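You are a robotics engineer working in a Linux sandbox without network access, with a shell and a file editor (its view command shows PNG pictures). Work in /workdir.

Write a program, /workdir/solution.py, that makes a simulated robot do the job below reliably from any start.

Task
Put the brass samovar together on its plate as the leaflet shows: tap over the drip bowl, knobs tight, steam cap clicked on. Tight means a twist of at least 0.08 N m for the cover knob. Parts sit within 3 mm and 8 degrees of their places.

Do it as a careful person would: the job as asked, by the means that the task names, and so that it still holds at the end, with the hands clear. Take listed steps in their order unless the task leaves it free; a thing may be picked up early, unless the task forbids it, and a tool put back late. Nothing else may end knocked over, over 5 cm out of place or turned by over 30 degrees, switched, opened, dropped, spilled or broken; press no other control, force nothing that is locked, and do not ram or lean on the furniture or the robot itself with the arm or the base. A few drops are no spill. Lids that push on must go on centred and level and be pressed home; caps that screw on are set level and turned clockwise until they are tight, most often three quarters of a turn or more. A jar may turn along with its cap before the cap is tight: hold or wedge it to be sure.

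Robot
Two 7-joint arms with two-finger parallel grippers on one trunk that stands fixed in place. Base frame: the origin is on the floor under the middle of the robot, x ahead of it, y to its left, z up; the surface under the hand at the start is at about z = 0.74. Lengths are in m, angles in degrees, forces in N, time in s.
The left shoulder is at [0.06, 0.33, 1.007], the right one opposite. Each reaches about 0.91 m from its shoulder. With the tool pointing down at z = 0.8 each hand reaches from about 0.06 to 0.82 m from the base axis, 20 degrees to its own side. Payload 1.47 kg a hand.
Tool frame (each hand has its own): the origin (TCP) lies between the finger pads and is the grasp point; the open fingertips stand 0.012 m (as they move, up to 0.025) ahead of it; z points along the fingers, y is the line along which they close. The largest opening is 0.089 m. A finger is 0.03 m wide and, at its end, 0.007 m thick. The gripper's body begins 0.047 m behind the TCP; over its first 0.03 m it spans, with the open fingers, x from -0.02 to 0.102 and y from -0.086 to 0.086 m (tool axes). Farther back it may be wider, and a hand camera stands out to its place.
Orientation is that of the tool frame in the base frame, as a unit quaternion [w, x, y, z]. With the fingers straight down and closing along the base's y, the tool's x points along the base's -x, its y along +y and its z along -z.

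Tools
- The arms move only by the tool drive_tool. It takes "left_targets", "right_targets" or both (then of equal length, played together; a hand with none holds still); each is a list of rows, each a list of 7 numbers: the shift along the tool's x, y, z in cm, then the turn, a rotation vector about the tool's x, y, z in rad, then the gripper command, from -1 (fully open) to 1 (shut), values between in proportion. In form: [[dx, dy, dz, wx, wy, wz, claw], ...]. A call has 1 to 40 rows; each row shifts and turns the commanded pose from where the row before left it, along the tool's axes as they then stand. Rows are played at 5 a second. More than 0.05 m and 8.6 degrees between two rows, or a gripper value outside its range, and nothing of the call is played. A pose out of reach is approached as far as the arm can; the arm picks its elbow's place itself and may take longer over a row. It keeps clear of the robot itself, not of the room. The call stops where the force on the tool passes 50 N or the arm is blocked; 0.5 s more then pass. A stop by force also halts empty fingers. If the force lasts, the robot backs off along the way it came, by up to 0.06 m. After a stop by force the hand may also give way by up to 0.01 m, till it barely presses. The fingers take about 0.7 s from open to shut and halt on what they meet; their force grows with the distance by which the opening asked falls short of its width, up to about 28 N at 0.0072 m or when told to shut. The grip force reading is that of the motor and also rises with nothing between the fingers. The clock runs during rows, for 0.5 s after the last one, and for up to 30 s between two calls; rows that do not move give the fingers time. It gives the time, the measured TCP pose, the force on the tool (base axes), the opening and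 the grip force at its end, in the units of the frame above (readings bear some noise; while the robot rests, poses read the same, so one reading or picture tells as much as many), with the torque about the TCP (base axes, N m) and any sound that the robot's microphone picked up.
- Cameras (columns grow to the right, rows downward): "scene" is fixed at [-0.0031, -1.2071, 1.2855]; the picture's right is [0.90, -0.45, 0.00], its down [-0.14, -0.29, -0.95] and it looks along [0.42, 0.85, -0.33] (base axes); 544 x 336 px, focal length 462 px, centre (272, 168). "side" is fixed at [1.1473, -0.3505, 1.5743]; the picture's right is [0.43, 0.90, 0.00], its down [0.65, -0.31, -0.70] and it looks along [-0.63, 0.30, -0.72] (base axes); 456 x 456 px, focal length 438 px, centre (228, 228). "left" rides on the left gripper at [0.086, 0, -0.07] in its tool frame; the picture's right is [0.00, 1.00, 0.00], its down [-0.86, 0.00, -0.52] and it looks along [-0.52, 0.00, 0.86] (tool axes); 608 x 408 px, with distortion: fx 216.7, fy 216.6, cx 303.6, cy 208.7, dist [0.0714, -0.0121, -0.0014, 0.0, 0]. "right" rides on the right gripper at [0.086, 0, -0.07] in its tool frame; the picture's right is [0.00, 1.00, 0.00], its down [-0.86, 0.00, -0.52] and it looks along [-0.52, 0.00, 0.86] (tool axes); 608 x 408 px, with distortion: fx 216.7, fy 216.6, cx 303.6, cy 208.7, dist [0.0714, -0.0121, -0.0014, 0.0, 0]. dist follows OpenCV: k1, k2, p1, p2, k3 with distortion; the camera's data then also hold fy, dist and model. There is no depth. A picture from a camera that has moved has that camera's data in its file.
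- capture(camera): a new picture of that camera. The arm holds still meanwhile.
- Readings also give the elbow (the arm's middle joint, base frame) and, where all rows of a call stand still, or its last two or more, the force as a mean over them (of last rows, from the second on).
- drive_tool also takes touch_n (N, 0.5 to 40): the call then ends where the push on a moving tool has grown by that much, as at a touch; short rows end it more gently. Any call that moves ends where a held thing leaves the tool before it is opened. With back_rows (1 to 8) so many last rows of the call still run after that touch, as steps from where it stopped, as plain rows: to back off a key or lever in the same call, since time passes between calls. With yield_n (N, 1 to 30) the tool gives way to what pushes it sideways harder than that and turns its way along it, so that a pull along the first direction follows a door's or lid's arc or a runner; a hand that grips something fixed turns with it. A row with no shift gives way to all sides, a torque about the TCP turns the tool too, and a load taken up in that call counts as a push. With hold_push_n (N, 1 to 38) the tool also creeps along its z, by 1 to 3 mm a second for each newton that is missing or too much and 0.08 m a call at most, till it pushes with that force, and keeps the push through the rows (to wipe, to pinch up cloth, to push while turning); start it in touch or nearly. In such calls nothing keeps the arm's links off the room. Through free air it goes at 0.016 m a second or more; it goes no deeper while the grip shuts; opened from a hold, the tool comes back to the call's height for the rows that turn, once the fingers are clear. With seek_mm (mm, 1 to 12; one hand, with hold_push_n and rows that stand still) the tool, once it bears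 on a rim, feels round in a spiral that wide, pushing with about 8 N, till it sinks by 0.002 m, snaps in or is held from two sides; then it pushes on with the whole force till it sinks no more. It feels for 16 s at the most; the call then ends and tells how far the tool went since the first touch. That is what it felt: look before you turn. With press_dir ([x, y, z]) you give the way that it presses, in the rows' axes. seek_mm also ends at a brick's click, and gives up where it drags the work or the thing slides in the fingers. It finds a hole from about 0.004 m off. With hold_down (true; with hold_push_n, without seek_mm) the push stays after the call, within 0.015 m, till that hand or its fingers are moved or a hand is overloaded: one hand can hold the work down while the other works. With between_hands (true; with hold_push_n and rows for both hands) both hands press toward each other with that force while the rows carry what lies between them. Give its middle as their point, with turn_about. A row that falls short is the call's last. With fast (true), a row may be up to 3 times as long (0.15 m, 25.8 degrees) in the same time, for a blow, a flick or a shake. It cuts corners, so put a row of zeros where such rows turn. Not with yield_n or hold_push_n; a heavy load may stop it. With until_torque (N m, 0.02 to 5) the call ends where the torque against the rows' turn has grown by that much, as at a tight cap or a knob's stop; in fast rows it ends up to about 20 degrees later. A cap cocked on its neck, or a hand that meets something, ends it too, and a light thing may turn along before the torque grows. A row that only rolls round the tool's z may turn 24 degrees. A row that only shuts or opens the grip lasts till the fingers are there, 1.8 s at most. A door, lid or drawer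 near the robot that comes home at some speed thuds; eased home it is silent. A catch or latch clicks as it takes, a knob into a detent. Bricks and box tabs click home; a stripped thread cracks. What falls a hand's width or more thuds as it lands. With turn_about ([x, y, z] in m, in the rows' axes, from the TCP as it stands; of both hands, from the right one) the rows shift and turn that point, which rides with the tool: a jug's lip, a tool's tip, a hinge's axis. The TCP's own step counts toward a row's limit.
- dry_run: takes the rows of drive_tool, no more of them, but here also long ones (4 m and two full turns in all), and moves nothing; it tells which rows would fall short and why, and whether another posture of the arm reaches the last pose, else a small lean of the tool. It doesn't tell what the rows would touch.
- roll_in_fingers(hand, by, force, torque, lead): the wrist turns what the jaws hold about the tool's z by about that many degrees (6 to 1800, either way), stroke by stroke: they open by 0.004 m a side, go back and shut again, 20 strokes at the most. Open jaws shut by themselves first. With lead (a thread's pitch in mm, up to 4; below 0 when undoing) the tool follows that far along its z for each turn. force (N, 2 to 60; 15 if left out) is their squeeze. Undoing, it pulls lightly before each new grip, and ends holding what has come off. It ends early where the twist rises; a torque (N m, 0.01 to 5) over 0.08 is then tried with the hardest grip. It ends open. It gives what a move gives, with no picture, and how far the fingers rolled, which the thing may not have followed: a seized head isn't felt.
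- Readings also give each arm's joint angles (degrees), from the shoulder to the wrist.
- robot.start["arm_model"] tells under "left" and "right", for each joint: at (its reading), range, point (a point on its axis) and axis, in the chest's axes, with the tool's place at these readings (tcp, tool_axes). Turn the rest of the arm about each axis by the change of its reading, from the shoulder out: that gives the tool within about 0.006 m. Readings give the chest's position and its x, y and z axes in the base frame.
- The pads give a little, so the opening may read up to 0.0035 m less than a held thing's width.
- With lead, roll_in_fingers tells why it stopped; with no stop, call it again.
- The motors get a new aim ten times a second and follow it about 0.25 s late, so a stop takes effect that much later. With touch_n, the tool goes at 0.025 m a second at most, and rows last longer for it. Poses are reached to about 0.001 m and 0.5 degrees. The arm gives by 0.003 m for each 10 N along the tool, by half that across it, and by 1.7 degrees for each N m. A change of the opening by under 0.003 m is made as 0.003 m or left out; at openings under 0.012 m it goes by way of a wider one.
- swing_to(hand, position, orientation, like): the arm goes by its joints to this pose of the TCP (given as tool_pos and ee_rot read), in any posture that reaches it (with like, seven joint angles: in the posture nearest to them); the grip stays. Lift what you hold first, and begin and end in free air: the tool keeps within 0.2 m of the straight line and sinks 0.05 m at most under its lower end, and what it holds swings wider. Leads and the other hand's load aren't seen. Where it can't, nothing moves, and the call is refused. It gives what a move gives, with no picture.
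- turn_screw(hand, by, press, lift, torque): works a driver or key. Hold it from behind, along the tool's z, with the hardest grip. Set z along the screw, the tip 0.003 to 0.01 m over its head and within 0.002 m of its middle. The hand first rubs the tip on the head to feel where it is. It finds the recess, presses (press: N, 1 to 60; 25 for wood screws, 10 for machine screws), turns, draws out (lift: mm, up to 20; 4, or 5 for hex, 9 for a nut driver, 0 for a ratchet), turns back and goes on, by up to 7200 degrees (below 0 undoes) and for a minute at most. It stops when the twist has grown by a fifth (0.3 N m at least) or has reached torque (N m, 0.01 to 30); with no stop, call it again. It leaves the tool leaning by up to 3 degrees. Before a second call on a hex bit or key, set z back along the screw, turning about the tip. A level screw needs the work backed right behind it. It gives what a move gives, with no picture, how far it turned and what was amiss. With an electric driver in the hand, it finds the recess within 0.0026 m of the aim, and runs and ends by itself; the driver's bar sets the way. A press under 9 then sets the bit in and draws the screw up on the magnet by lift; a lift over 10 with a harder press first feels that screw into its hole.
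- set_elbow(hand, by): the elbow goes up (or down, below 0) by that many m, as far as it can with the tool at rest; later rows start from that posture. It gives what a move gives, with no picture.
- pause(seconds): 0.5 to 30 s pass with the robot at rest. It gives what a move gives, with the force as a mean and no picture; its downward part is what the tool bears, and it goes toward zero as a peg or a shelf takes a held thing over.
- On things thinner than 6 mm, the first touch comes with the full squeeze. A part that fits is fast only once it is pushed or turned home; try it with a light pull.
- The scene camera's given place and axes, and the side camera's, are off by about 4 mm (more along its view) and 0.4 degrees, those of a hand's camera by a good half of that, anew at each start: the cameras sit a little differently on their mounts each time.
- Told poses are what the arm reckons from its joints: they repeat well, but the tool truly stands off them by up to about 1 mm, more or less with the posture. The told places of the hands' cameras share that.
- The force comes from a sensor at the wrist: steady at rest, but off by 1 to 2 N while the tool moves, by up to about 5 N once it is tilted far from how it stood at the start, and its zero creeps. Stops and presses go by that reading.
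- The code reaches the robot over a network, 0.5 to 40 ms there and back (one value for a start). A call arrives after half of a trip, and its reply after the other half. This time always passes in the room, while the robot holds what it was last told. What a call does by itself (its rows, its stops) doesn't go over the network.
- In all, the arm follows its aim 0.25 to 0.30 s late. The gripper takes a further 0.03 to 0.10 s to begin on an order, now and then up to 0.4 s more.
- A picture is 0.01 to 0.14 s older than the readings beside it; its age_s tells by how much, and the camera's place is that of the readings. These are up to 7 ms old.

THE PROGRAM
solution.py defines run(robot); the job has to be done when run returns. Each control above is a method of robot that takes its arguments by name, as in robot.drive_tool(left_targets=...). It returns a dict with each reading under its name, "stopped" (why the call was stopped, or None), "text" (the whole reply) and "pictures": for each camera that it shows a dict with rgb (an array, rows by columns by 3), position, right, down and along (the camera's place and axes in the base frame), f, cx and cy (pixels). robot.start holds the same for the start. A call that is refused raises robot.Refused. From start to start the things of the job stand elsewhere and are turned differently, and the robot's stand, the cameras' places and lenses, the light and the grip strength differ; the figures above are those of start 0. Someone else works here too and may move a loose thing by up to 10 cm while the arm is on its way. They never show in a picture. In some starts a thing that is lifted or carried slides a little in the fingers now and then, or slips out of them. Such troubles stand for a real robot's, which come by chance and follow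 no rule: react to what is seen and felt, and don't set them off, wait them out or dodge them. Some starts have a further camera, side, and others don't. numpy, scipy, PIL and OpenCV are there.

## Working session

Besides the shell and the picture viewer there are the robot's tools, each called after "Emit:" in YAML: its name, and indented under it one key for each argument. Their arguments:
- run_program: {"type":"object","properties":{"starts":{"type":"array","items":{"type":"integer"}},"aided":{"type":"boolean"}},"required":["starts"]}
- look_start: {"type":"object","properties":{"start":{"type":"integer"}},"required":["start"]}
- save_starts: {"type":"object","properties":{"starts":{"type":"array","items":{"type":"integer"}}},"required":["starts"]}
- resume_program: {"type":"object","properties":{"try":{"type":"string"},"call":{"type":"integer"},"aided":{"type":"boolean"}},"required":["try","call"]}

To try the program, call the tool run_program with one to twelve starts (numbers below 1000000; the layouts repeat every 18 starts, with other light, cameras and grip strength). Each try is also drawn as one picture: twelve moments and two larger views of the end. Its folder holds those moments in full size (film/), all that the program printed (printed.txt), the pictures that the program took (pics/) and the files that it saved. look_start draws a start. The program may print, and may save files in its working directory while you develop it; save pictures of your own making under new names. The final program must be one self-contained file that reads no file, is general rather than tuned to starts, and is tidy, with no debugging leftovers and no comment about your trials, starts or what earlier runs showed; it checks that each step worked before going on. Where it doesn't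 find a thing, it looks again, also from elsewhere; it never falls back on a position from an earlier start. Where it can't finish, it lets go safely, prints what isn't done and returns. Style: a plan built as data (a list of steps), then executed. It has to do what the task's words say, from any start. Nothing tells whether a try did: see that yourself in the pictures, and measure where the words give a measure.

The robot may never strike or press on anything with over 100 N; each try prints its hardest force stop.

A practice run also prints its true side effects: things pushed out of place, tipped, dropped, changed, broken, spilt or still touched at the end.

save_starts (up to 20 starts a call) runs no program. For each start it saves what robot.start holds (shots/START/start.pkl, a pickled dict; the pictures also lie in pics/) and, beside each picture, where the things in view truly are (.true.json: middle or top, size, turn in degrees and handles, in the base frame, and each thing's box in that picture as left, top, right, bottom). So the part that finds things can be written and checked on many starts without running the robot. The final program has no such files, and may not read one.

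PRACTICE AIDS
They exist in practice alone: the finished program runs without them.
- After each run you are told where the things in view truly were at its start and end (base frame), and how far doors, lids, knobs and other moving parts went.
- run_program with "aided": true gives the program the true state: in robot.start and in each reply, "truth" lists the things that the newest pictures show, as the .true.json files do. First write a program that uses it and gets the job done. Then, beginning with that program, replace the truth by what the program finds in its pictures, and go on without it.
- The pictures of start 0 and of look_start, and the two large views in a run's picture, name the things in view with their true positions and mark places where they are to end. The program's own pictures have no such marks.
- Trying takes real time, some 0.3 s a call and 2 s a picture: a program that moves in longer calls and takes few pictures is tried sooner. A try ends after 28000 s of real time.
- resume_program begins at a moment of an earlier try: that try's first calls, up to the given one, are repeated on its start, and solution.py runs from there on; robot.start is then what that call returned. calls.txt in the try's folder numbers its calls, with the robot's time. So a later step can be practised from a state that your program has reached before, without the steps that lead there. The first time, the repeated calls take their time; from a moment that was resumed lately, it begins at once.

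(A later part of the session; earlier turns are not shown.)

```bash
cd /workdir/src; cat a_*.py b_*.py c_*.py
```

```text
from collections import Counter
from contextlib import suppress
from dataclasses import dataclass
from functools import cache, cached_property
from itertools import product

import cv2
import numpy as np
from scipy import ndimage
from scipy.linalg import block_diag
from scipy.sparse.csgraph import dijkstra
from scipy.spatial import cKDTree
from scipy.spatial.distance import cdist
from scipy.spatial.transform import Rotation

# ---------------------------------------------------------------- poses (4 x 4, metres)

MM = 0.001
X, Y, Z = np.eye(3)


def unit(v):
    v = np.asarray(v, float)
    return v / np.maximum(np.linalg.norm(v, axis=-1, keepdims=True), 1e-12)


def pose(rotation=None, place=(0, 0, 0)):
    T = np.eye(4)
    if rotation is not None:
        T[:3, :3] = rotation
    T[:3, 3] = place
    return T


def shift(*v):
    return pose(None, v if len(v) == 3 else v[0])


def spin(vector, about=(0, 0, 0)):
    R = cv2.Rodrigues(np.asarray(vector, float))[0]
    return pose(R, np.asarray(about) - R @ about)


def turn(axis, degrees, about=(0, 0, 0)):
    return spin(unit(axis) * np.radians(degrees), about)


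def inverse(T):
    return np.linalg.inv(T)


def apply(T, points):
    return np.asarray(points) @ T[:3, :3].T + T[:3, 3]


def apply_each(poses, points):
    return points @ poses[:, :3, :3].transpose(0, 2, 1) + poses[:, None, :3, 3]


def frame(y, z, place):
    """The pose with this z axis and, as nearly as can be, this y axis."""
    x = unit(np.cross(y, z))
    return pose(np.array([x, np.cross(unit(z), x), unit(z)]).T, place)


def rotation_vector(T):
    return Rotation.from_matrix(T[..., :3, :3]).as_rotvec()


def angle_between(A, B):
    cosine = (np.sum(A[..., :3, :3] * B[..., :3, :3], axis=(-1, -2)) - 1) / 2
    return np.degrees(np.arccos(np.clip(cosine, -1, 1)))


def distance(A, B):
    return np.linalg.norm(A[..., :3, 3] - B[..., :3, 3], axis=-1)


def tilt_of(T):
    return np.degrees(np.arccos(np.clip(T[2, 2], -1, 1)))


def heading(v):
    return np.degrees(np.arctan2(v[1], v[0]))


def wrap(degrees, period=360):
    return (degrees + period / 2) % period - period / 2


def align(a, b, about=(0, 0, 0)):
    """The shortest turn that takes direction a to direction b."""
    a, b = unit(a), unit(b)
    axis = np.cross(a, b)
    if np.linalg.norm(axis) < 1e-9:
        axis = np.cross(a, X if abs(a[0]) < 0.9 else Y)
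    return spin(unit(axis) * np.arccos(np.clip(a @ b, -1, 1)), about)


def between(A, B, count):
    """count poses on the straight way from A to B, B included."""
    part = np.arange(1, count + 1)[:, None] / count
    out = np.tile(np.eye(4), (count, 1, 1))
    out[:, :3, :3] = A[:3, :3] @ Rotation.from_rotvec(part * rotation_vector(inverse(A) @ B)).as_matrix()
    out[:, :3, 3] = A[:3, 3] + part * (B[:3, 3] - A[:3, 3])
    return out


# ---------------------------------------------------------------- solids (given in millimetres)

class Solid:
    """An outline that is turned about z (no span) or drawn out along z (span), placed in a part."""

    def __init__(self, colour, outline, span=None, frame=None):
        self.colour = colour
        self.outline = np.array(outline, float) * MM
        self.span = None if span is None else np.array(span, float) * MM
        self.frame = np.eye(4) if frame is None else frame
        self.sides = np.roll(self.outline, -1, 0) - self.outline
        self.lengths = np.linalg.norm(self.sides, axis=1)
        area = np.sum(self.outline[:, 0] * self.sides[:, 1] - self.outline[:, 1] * self.sides[:, 0])
        self.normals = np.sign(area) * unit(self.sides[:, ::-1] * [1, -1])
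        self.sharp = np.sum(self.normals * np.roll(self.normals, 1, 0), 1) < np.cos(np.radians(33))

    def points(self, side, along, third):
        """Points at a share along a side; third is the angle round z or the share of the span."""
        a, b = (self.outline[side] + self.sides[side] * along[:, None]).T
        if self.span is None:
            return apply(self.frame, np.stack([a * np.cos(third), a * np.sin(third), b], 1))
        return apply(self.frame, np.stack([a, b, self.span[0] + third * np.diff(self.span)], 1))

    @staticmethod
    def divide(lengths, spacing):
        """For stretches of these lengths: which stretch each sample lies on, and where on it."""
        counts = np.floor(lengths / spacing + 0.6).astype(int)
        which = np.repeat(np.arange(len(counts)), counts)
        return which, (np.arange(len(which)) - (np.cumsum(counts) - counts)[which] + 0.5) / counts[which]

    def edge_samples(self, eye, spacing):
        """Creases and outlines as seen from eye: rows of side, along, third and the way they run."""
        eye = apply(inverse(self.frame), eye)
        a, b = self.outline.T
        found = []
        if self.span is None:
            radial, axial = self.normals.T
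            with np.errstate(all='ignore'):
                cosine = (radial * a + axial * (b - eye[2])) / (radial * np.hypot(eye[0], eye[1]))
            side, share = self.divide(2 * np.pi * a, spacing)
            toward = eye[0] * np.cos(share * 2 * np.pi) + eye[1] * np.sin(share * 2 * np.pi) - a[side]
            facing = [radial[s] * toward + axial[s] * (eye[2] - b[side]) > 0 for s in (side, side - 1)]
            keep = self.sharp[side] | (facing[0] != facing[1])
            found.append((side[keep], 0 * share[keep], share[keep] * 2 * np.pi, 1))
            side, share = self.divide(self.lengths * (abs(cosine) < 1) * (a + np.roll(a, -1) > 0), spacing)
            for sign in (-1, 1):
                found.append((side, share, np.arctan2(eye[1], eye[0]) + sign * np.arccos(cosine[side]), 0))
        else:
            side, share = self.divide(self.lengths, spacing)
            found += [(side, share, 0 * share + end, 0) for end in (0, 1)]
            side, share = self.divide(abs(np.diff(self.span)) * self.sharp, spacing)
            found.append((side, 0 * share, share, 1))
        return [np.concatenate([np.broadcast_to(f[k], f[0].shape) for f in found]) for k in range(4)]

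    def edges(self, eye, spacing):
        side, along, third, way = self.edge_samples(eye, spacing)
        points = self.points(side, along, third)
        return points, unit(self.points(side, along + 1e-3 * (1 - way), third + 1e-3 * way) - points)

    def surface(self, spacing):
        side, along = self.divide(np.maximum(self.lengths, spacing), spacing)
        side, along = np.r_[side, np.arange(len(self.sides))], np.r_[along, 0 * self.lengths]
        if self.span is None:
            radius = self.outline[side, 0] + self.sides[side, 0] * along
            which, share = self.divide(np.maximum(2 * np.pi * radius, spacing * (radius > 0)), spacing)
            return self.points(side[which], along[which], share * 2 * np.pi)
        shares = np.linspace(0, 1, int(abs(np.diff(self.span)[0]) / spacing) + 2)
        return np.concatenate([self.points(side, along, 0 * along + share) for share in shares])

    @cached_property
    def corners(self):
        """Points whose convex hull is that of the solid."""
        thirds = np.arange(24) * np.pi / 12 if self.span is None else (0.0, 1.0)
        side, third = np.array(list(product(range(len(self.sides)), thirds))).T
        return self.points(side.astype(int), 0 * side, third)

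    def outline_distance(self, a, b):
        nearest, inside = np.full(a.shape, np.inf), np.zeros(a.shape, bool)
        for (a0, b0), (da, db) in zip(self.outline, self.sides):
            if db:
                inside ^= ((b0 > b) != (b0 + db > b)) & (a < a0 + (b - b0) * da / db)
            if self.span is not None or a0 or da:
                t = np.clip(((a - a0) * da + (b - b0) * db) / (da * da + db * db + 1e-18), 0, 1)
                nearest = np.minimum(nearest, np.hypot(a - a0 - t * da, b - b0 - t * db))
        return np.where(inside, -nearest, nearest)

    def distance(self, points):
        p = apply(inverse(self.frame), points)
        if self.span is None:
            return self.outline_distance(np.hypot(p[..., 0], p[..., 1]), p[..., 2])
        flat = self.outline_distance(p[..., 0], p[..., 1])
        ends = abs(p[..., 2] - self.span.mean()) - abs(np.diff(self.span)[0]) / 2
        return np.minimum(np.maximum(flat, ends), 0) + np.hypot(np.maximum(flat, 0), np.maximum(ends, 0))


def placed(x=0, y=0, z=0, axis=Z):
    return shift(x * MM, y * MM, z * MM) @ align(Z, axis)


def box(colour, xs, ys, zs, frame=None):
    return Solid(colour, [(xs[0], ys[0]), (xs[1], ys[0]), (xs[1], ys[1]), (xs[0], ys[1])], zs, frame)


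def rod(colour, radius, start, end, bore=0):
    way = np.subtract(end, start)
    length = np.linalg.norm(way)
    return Solid(colour, [(bore, 0), (radius, 0), (radius, length), (bore, length)], None, placed(*start, way))


class Shape:
    """A union of solids with a tabulated signed distance."""

    MARGIN = 0.008

    def __init__(self, *solids):
        self.solids = solids
        corners = np.concatenate([s.corners for s in solids])
        self.low, self.high = corners.min(0), corners.max(0)
        self.middle = (self.low + self.high) / 2
        self.radius = np.linalg.norm(corners - self.middle, axis=1).max()
        self.cell = max(0.0005, np.prod(self.high - self.low + 2 * self.MARGIN) ** (1 / 3) / 105)
        self.origin = self.low - self.MARGIN

    @cached_property
    def table(self):
        axes = [np.arange(a, b + self.MARGIN + self.cell, self.cell) for a, b in zip(self.origin, self.high)]
        table = np.full([len(a) for a in axes], np.inf, np.float32)
        for solid in self.solids:
            corners = solid.corners
            reach = 3 * self.MARGIN
            first = np.maximum((corners.min(0) - reach - self.origin) // self.cell, 0).astype(int)
            last = ((corners.max(0) + reach - self.origin) // self.cell + 2).astype(int)
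            for i in range(first[0], min(last[0], len(table)), 16):
                cut = (slice(i, min(i + 16, last[0])), slice(first[1], last[1]), slice(first[2], last[2]))
                grid = np.stack(np.meshgrid(*[a[c] for a, c in zip(axes, cut)], indexing='ij'), -1)
                table[cut] = np.minimum(table[cut], solid.distance(grid))
        far = (ndimage.distance_transform_edt(table > self.cell) * self.cell).astype(np.float32)
        return np.where(table < 3 * self.MARGIN, table, far)

    def distance(self, points, smooth=True):
        """Signed distance of points (part frame) from the surface."""
        index = (np.asarray(points) - self.origin) / self.cell
        inside = np.clip(index, 0, np.array(self.table.shape) - 1)
        outside = np.sqrt(np.sum((index - inside) ** 2, -1)) * self.cell
        if smooth:
            value = ndimage.map_coordinates(self.table, np.moveaxis(inside, -1, 0), order=1)
        else:
            value = self.table[tuple(np.moveaxis((inside + 0.5).astype(int), -1, 0))]
        return np.where(outside > 0, np.sqrt(value ** 2 + outside * (outside + 2 * self.MARGIN)), value)

    def skin(self, spacing):
        """Points spread over the surface, and the solid that each belongs to."""
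        sets = [s.surface(spacing) for s in self.solids]
        points = np.concatenate(sets)
        owner = np.repeat(np.arange(len(sets)), [len(s) for s in sets])
        keep = self.distance(points) > -0.0006
        return points[keep], owner[keep]

    def hides(self, points, eye):
        """Which of the points (part frame) the shape hides from eye."""
        rays = unit(eye - points)
        offset = points - self.middle
        along = -np.sum(offset * rays, 1)
        half = np.sqrt(np.maximum(along ** 2 - np.sum(offset ** 2, 1) + self.radius ** 2, 0))
        run = np.maximum(along - half, 1.5 * self.cell)
        end = np.minimum(along + half, np.linalg.norm(eye - points, axis=1))
        hidden = np.zeros(len(points), bool)
        live = np.flatnonzero(run < end)
        stride = np.arange(6) * 1.5 * self.cell
        while len(live):
            ahead = self.distance(points[live, None] + rays[live, None] * (run[live, None] + stride)[..., None])
            hidden[live] = ahead.min(1) < -0.25 * self.cell
            run[live] += stride[-1] + np.maximum(ahead[:, -1], stride[1])
            live = live[~hidden[live] & (run[live] < end[live])]
        return hidden

    def boldness(self, points, ways, eye):
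        """How clearly these edges should show from eye: fully on the silhouette, less so within it."""
        rays = unit(points - eye)
        aside = unit(np.cross(rays, ways)) * 2.5 * self.cell
        behind = points + rays * 2 * self.radius
        inner = self.hides(np.r_[behind + aside, behind - aside], eye).reshape(2, -1).all(0)
        return np.where(inner, 0.2 if self.radius < 0.02 else 0.5, 1.0)

    def edges(self, eye, spacing, which=slice(None)):
        """The edges of these solids that are seen from eye (part frame): points and directions."""
        found = [s.edges(eye, spacing) for s in self.solids[which]]
        points, ways = (np.concatenate([f[k] for f in found]) for k in (0, 1))
        keep = ~self.hides(points, eye) & (self.distance(points) > -0.4 * self.cell)
        return points[keep], ways[keep]
# ---------------------------------------------------------------- the parts (millimetres)
# Each stands on its origin as it does in the finished samovar, whose tap points along -x.

FLAT_IN_YZ = pose(np.array([[0, 0, 1], [1, 0, 0], [0, 1, 0.0]]))
FLAT_IN_XZ = pose(np.array([[1, 0, 0], [0, 0, -1], [0, 1, 0.0]]))


def mirrored(half):
    return half + [(a, -b) for a, b in half[::-1]]


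def rods(colour, radius, corners):
    return [rod(colour, radius, a, b) for a, b in zip(corners, corners[1:])]


def side_socket(frame):
    walls = [((-11.5, 11.5), (68.3, 71)), ((-11.5, 11.5), (59, 62.7)),
             ((-11.5, -9.3), (62.7, 68.3)), ((9.3, 11.5), (62.7, 68.3))]
    return [box('brass', xs, ys, (85.4, 106), frame) for xs, ys in walls]


PLATE = Shape(
    Solid('steel', mirrored([(69.6, 14.5), (59.2, 42), (40.2, 63.5), (17, 76.3), (-10.9, 80.9), (-39.3, 76.4),
                             (-130.1, 50.8), (-144.5, 42.9), (-158.7, 26.9), (-165.4, 9.5)]), (0, 3.6)),
    rod('steel', 49.4, (0, 0, 3.6), (0, 0, 7.7), 46.4), rod('steel', 26.3, (-110, 0, 3.6), (-110, 0, 7.7), 22.5))
FOOT = Shape(Solid('brass', [(0, 0), (45, 0), (45, 7.6), (33, 13), (24, 19.7), (24, 36), (27, 50), (21.9, 50),
                             (20.6, 48.4), (20.6, 37), (0, 37)]))
BOWL = Shape(Solid('brass', [(0, 0), (21.4, 0), (21.4, 5), (19, 8), (36, 20), (36, 34), (32.8, 34), (32.8, 22.3),
                             (19, 7), (0, 7)]))
TANK = Shape(
    Solid('brass', [(0, 0), (20, 0), (20, 12), (27, 12), (44, 23), (54.3, 35.4), (59.8, 54.8), (59.8, 125), (57, 125),
                    (57, 55), (51.5, 36.5), (38, 22), (24, 22), (24, 33.5), (21.9, 33.5), (20.7, 32), (20.7, 22), (0, 22)]),
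    *side_socket(turn(Z, 0)), *side_socket(turn(Z, 180)),
    rod('brass', 5.8, (-56, 0, 44.7), (-80, 0, 44.7)), rod('brass', 9.4, (-89, 0, 35.7), (-89, 0, 57.7), 6.6),
    *rods('brass', 3.9, [(-98, 0, 45.2), (-109.4, 0, 42.7), (-112.3, 0, 28.3)]))
HANDLE = Shape(
    Solid('brass', [(-1.7, 0), (1.7, 0), (1.7, 21.6), (16, 21.8), (16, 25.4), (-1.7, 25.4)], (-7.7, 7.7), FLAT_IN_XZ),
    Solid('black', [(0, -25), (4.4, -25), (6.6, -22.9), (6.6, 22.9), (4.4, 25), (0, 25)], None, placed(20.7, 0, 26.6, Y)))
LEVER = Shape(
    Solid('brass', [(0, 0), (4.9, 0), (4.9, 17.8), (8, 17.8), (8, 21.3), (0, 21.3)]),
    Solid('brass', [(3, 20.5), (14.9, 33), (11, 44), (0, 50), (-11, 44), (-14.9, 33), (-3, 20.5)], (-2.7, 2.7), FLAT_IN_YZ))
TUBE = Shape(Solid('copper', [(16.6, 0), (18.3, 0), (19.8, 1.5), (19.8, 138.5), (18.3, 140), (16.6, 140)]))
COVER = Shape(
    Solid('brass', [(20.4, 7.5), (52, 5), (52, 0), (56.3, 0), (56.3, 5), (61, 5), (61, 8), (24.7, 10.5), (24.7, 23),
                    (20.4, 23)]),
    rod('steel', 2.4, (0, 46.5, 9), (0, 46.5, 20.3)), rod('steel', 2.4, (0, -46.5, 9), (0, -46.5, 20.3)),
    rod('brass', 4.9, (-43.3, 0, 9), (-43.3, 0, 17.1)))
CAP = Shape(Solid('steel', [(0, 9), (5.3, 9), (5.3, 1.5), (6.3, 0), (8.5, 0), (8.5, 16), (2.9, 21), (0, 21)]))
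KNOB = Shape(Solid('black', [(0, 12), (3.3, 12), (3.3, 0), (6.3, 0), (6.3, 12.2), (10.5, 15.9), (10.5, 25.8),
                             (6.8, 30), (0, 30)]))
CROWN = Shape(Solid('brass', [(20.5, 0), (24, 0), (24, 11.4), (30, 23.2), (30, 36), (27.7, 36), (26.5, 34.5),
                              (26.5, 26), (16.8, 26), (16.8, 12), (20.5, 12)]))
POT = Shape(
    Solid('white', [(0, 0), (25.5, 0), (25.5, 6), (31.4, 13), (37, 20), (40, 27), (41, 34), (40.6, 40), (38.6, 45.5),
                    (33.4, 52), (25.6, 58.5), (19.9, 58.5), (34, 45), (37, 34), (32, 20), (22, 9), (0, 9)]),
    rod('blue', 25.6, (0, 0, 58.5), (0, 0, 68), 19.9), rod('blue', 41.3, (0, 0, 31), (0, 0, 37), 39),
    *rods('white', 5, [(0, 39, 28.2), (0, 53.7, 36.5), (0, 62.1, 59.1)]),
    *rods('white', 4, [(0, -34, 50), (0, -56, 52), (0, -64, 42), (0, -57, 31), (0, -39, 25)]))
LID = Shape(Solid('white', [(0, 0), (19, 0), (19, 7), (24, 7), (24, 10), (7, 16.1), (0, 16.1)]),
            Solid('blue', [(0, 16.1), (6.1, 16.1), (7.4, 27.8), (3.9, 31), (0, 31)]))
BOARD = Shape(box('wood', (-170, 170), (-440, 440), (-12, 0)),
              box('wood', (-13, 13), (384, 394), (0, 19)), box('wood', (-13, 13), (-394, -384), (0, 19)),
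              rod('wood', 16.5, (100, 380, 0), (100, 380, 15)), rod('wood', 11, (-100, 380, 0), (-100, 380, 17)),
              rod('wood', 26, (85, 217, 0), (85, 217, 9), 21))
LEAFLET = Shape(Solid('white', [(-96, 0), (96, 0), (56, 265)], (-210, 210), FLAT_IN_XZ))
PAD = Shape(box('black', (-15, 15), (0, 7.3), (-12, 0)), box('black', (-15.5, 15.5), (0, 13), (-45, -11)),
            box('black', (-10, 10), (1, 24), (-70, -45)))


@dataclass(eq=False)
class Kind:
    """A sort of thing. cue: the colour that gives it away; turns: how many alike ways it has about its z (0: any);
    tilts: the leans about its y in which it may lie; body: so many of its first solids are round about z."""
    name: str
    shape: Shape
    cue: str
    turns: int
    tilts: tuple = (0,)
    body: int = 0

    @cached_property
    def core(self):
        """The same without what sticks out from its round body."""
        if not self.body:
            return self
        return Kind(self.name, Shape(*self.shape.solids[:self.body]), self.cue, 0, self.tilts)

    @cached_property
    def skin(self):
        return self.shape.skin(max(0.004, self.shape.radius / 7))[0]

    @cached_property
    def rests(self):
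        """The orientations in which to look for it."""
        found = []
        for tilt in self.tilts:
            period = 360 if tilt % 180 else 360 // (self.turns or 360)
            found += [turn(Z, yaw) @ turn(Y, tilt) for yaw in range(0, period, 15)]
        return np.array(found)

    @cached_property
    def symmetries(self):
        return np.array([turn(Z, angle) for angle in range(0, 360, 360 // (self.turns or 24))])

    @cache
    def outline(self, number):
        """Forty-eight of its edge points and their directions, as seen from this one of the COMPASS directions."""
        eye = self.shape.middle + COMPASS[number] * (0.25 + self.shape.radius)
        points, ways = self.shape.edges(eye, self.shape.radius / 14)
        length = np.linalg.norm(np.cross(ways, COMPASS[number]), axis=1) * self.shape.boldness(points, ways, eye)
        chosen = np.searchsorted(np.cumsum(length), (np.arange(48) + 0.5) / 48 * length.sum())
        return points[chosen], ways[chosen]


def spread_directions(count):
    height = 1 - (2 * np.arange(count) + 1) / count
    angle = np.arange(count) * np.pi * (3 - np.sqrt(5))
    width = np.sqrt(1 - height ** 2)
    return np.stack([width * np.cos(angle), width * np.sin(angle), height], 1)


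COMPASS = spread_directions(200)


@dataclass(eq=False)
class Thing:
    """at: its pose, or None while that is not known; last: the pose that it had before it was lost."""
    name: str
    kind: Kind
    at: np.ndarray = None
    last: np.ndarray = None

    @property
    def middle(self):
        return apply(self.at, self.kind.shape.middle)

    def marks(self, below=np.inf):
        """Some thirty points spread over it, up to this height in its own frame."""
        skin = self.kind.skin[self.kind.skin[:, 2] < below]
        return apply(self.at, skin[::len(skin) // 30 + 1])

    def lose(self):
        if self.at is not None:
            self.last, self.at = self.at, None


KINDS = {kind.name: kind for kind in (
    Kind('board', BOARD, 'wood', 1),
    Kind('leaflet', LEAFLET, 'white', 1),
    Kind('pad', PAD, 'black', 1),
    Kind('plate', PLATE, 'steel', 1),
    Kind('foot', FOOT, 'brass', 0, (0, 113, 180)),
    Kind('bowl', BOWL, 'brass', 0, (0, 30, 180)),
    Kind('tank', TANK, 'brass', 1, (0, 43, 90), 1),
    Kind('handle', HANDLE, 'black', 1, (0, 22, 43, 63, 90, 120, 145, 160, 200, 270, 325)),
    Kind('lever', LEVER, 'brass', 2, (0, 85)),
    Kind('tube', TUBE, 'copper', 0, (0, 90)),
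    Kind('cover', COVER, 'brass', 1, (0, 160), 1),
    Kind('cap', CAP, 'steel', 0, (0, 90, 130)),
    Kind('knob', KNOB, 'black', 0, (0, 70, 90, 130, 180)),
    Kind('crown', CROWN, 'brass', 0, (0, 29, 80, 180)),
    Kind('pot', POT, 'blue', 1, (0, 45, 100), 3),
    Kind('lid', LID, 'blue', 0, (0, 25, 130)))}
# ---------------------------------------------------------------- the hand and the arm

OPEN = 0.0889


def fingertip(gap):
    """How far the fingertips stand ahead of the TCP at this opening."""
    return np.sqrt(0.055 ** 2 - (0.035465 - (OPEN - gap) / 2) ** 2) - 0.030


def balls(rows):
    """Rows of x, y, z and radius, from millimetres."""
    return np.array(rows, float) * MM


# One finger: y counts from its pad, z from its tip.
FINGER = balls([(x, y, z, 1.5) for y, z in ((1.5, -1.5), (5.8, -1.5), (5.8, -6.5)) for x in np.linspace(-13.5, 13.5, 7)]
               + [(x, y, z, 1.5) for y, zs in ((1.5, range(-7, -44, -6)), (11.5, range(-12, -44, -7)))
                  for z in zs for x in np.linspace(-13.5, 13.5, 5)])
HAND_BODY = balls([(x, y, -59, 13) for x in (-15, 15) for y in range(-40, 41, 16)]
                  + [(0, y, z, r) for y in (-22, 22) for z, r in ((-78, 33), (-100, 36), (-125, 36))]
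                  + [(0, 0, -150, 45), (0, 0, -175, 54), (-43, 0, -91, 25), (-43, 0, -109, 25), (96, 0, -84, 27),
                     (72, 0, -100, 14), (55, 0, -110, 14)])
HAND_BULK = balls([(0, -45, -10, 30), (0, 45, -10, 30), (0, 0, -80, 55), (96, 0, -84, 27), (-43, 0, -100, 25)])


@cache
def hand_balls(gap):
    """Balls that stand for the hand at this opening (tool frame); the fingers' come first."""
    neck = np.array([0, gap / 2 + 0.012, fingertip(gap) - 0.053, 0.012])
    corner = np.array([0, 0.042 + 0.405 * gap, -0.04 - 0.35 * gap, 0.012])
    links = np.r_[np.linspace(neck, corner, 4), [(corner + (0, 0.045, -0.088, 0.012)) / 2]]
    finger = FINGER + (0, gap / 2, fingertip(gap), 0)
    return np.r_[finger, finger * (1, -1, 1, 1), links, links * (1, -1, 1, 1), HAND_BODY]


class Chain:
    """The kinematics of one arm in the base frame; joint angles in degrees, in batches."""

    EASY = np.array([0, 10, 0, 80, 0, 55, 0.0])
    SCOPE = np.array([110, 90, 55, 110, 150, 110, 400.0])
    MARGIN = 8

    def __init__(self, model, chest):
        self.zero = np.array(model['at'])
        self.low, self.high = np.array(model['range']).T
        self.high[3] = min(self.high[3], 157)
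        self.points = apply(chest, model['point'])
        self.axes = unit(np.array(model['axis']) @ chest[:3, :3].T)
        self.tool = chest @ pose(Rotation.from_matrix(np.transpose(model['tool_axes'])).as_matrix(), model['tcp'])
        self.skew = np.cross(np.eye(3), self.axes[:, None])
        spread = np.array([110, 70, 45, 68, 165, 100, 0])
        self.seeds = self.EASY + np.random.default_rng(0).uniform(-1, 1, (12000, 7)) * spread
        self.seed_tools = np.concatenate([self.forward(part)[0] for part in np.split(self.seeds, 12)])
        self.seed_tree = cKDTree(self.features(self.seed_tools))

    @staticmethod
    def features(tools):
        return np.c_[tools[:, :3, 3] - 0.2 * tools[:, :3, 2], 0.2 * tools[:, :3, 2]]

    def forward(self, joints):
        """Tool poses, and the points and axes of all joints."""
        angles = np.radians(joints - self.zero)[..., None, None]
        links = np.zeros((len(joints), 7, 4, 4))
        links[..., :3, :3] = np.eye(3) + np.sin(angles) * self.skew + (1 - np.cos(angles)) * (self.skew @ self.skew)
        links[..., :3, 3] = self.points - np.einsum('njab,jb->nja', links[..., :3, :3], self.points)
        links[..., 3, 3] = 1
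        for j in range(1, 7):
            links[:, j] = links[:, j - 1] @ links[:, j]
        points = np.einsum('njab,jb->nja', links[..., :3, :3], self.points) + links[..., :3, 3]
        return links[:, 6] @ self.tool, points, np.einsum('njab,jb->nja', links[..., :3, :3], self.axes)

    def step(self, joints, targets, damping=1e-4, wish=0):
        """The joint motion toward the targets that is nearest to wish; how far off they are; the arm's agility."""
        tools, points, axes = self.forward(joints)
        relative = targets[:, :3, :3] @ tools[:, :3, :3].transpose(0, 2, 1)
        axis = relative[:, (2, 0, 1), (1, 2, 0)] - relative[:, (1, 2, 0), (2, 0, 1)]
        angle = np.radians(angle_between(targets, tools))[:, None]
        error = np.c_[targets[:, :3, 3] - tools[:, :3, 3], 0.2 * unit(axis) * angle]
        slopes = np.concatenate([np.cross(axes, tools[:, None, :3, 3] - points), 0.2 * axes], 2)
        normal = np.linalg.inv(slopes.transpose(0, 2, 1) @ slopes + damping * np.eye(6))
        wish = np.radians(wish + 0 * joints)
        motion = wish + (slopes @ normal @ (error - np.einsum('nj,njk->nk', wish, slopes))[..., None])[..., 0]
        return np.degrees(motion), np.linalg.norm(error, axis=1), np.trace(normal, axis1=1, axis2=2) ** -0.5

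    def crowding(self, joints):
        """How far each joint has gone into the last 30 degrees of its range, with the sign of that end."""
        return np.maximum(joints - self.high + 30, 0) + np.minimum(joints - self.low - 30, 0)

    def strain(self, joints):
        return np.sum(((joints - self.EASY) / self.SCOPE) ** 2 + (self.crowding(joints) / 25) ** 2, -1)

    def follow(self, joints, targets, rounds=4):
        """Move to nearby targets as the robot itself does; tells too where that goes well."""
        for _ in range(rounds):
            motion, miss, agility = self.step(joints, targets)
            joints = joints + motion * np.minimum(1, 15 / np.maximum(abs(motion).max(1, keepdims=True), 1e-9))
        inside = np.all((joints > self.low + self.MARGIN) & (joints < self.high - self.MARGIN), 1)
        return joints, inside & (miss < 0.001) & (agility > 0.025)

    def solve(self, targets, tries=3):
        """Easy postures for the targets: the joints, and the number of the target that each reaches."""
        nearest = self.seed_tree.query(self.features(targets), tries)[1].ravel()
        which = np.repeat(np.arange(len(targets)), tries)
        targets, joints = targets[which], self.seeds[nearest]
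        roll = inverse(self.seed_tools[nearest]) @ targets
        sense = np.sign(self.axes[6] @ self.tool[:3, 2])
        joints[:, 6] += sense * np.degrees(np.arctan2(roll[:, 1, 0] - roll[:, 0, 1], roll[:, 0, 0] + roll[:, 1, 1]))
        for _ in range(10):
            joints = wrap(joints)
            wish = -1200 * (joints - self.EASY) / self.SCOPE ** 2 - 0.5 * self.crowding(joints)
            motion = self.step(joints, targets, 1e-3, wish)[0]
            joints = joints + motion * np.minimum(1, 30 / np.maximum(abs(motion).max(1, keepdims=True), 1e-9))
        joints, good = self.follow(wrap(joints), targets, 3)
        return joints[good], which[good]

    LIMB_RADII = np.array([85] * 5 + [85, 75, 65, 60, 58, 58, 60, 55]) * MM

    def limbs(self, joints):
        """Tool poses and the middles of balls along the upper arm (five), forearm and wrist."""
        tools, points, axes = self.forward(joints)
        shoulder, elbow, wrist = points[:, 1], points[:, 3], points[:, 5]
        bend = wrist + axes[:, 4] * np.sum((elbow - wrist) * axes[:, 4], 1, keepdims=True) * 0.8
        corner = tools[:, :3, 3] - 0.245 * tools[:, :3, 2]
        middles = np.r_[np.linspace(shoulder, elbow, 5), [(elbow + bend) / 2], np.linspace(bend, wrist, 5),
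                        [corner, corner + 0.04 * tools[:, :3, 2]]]
        return tools, middles.transpose(1, 0, 2)
```

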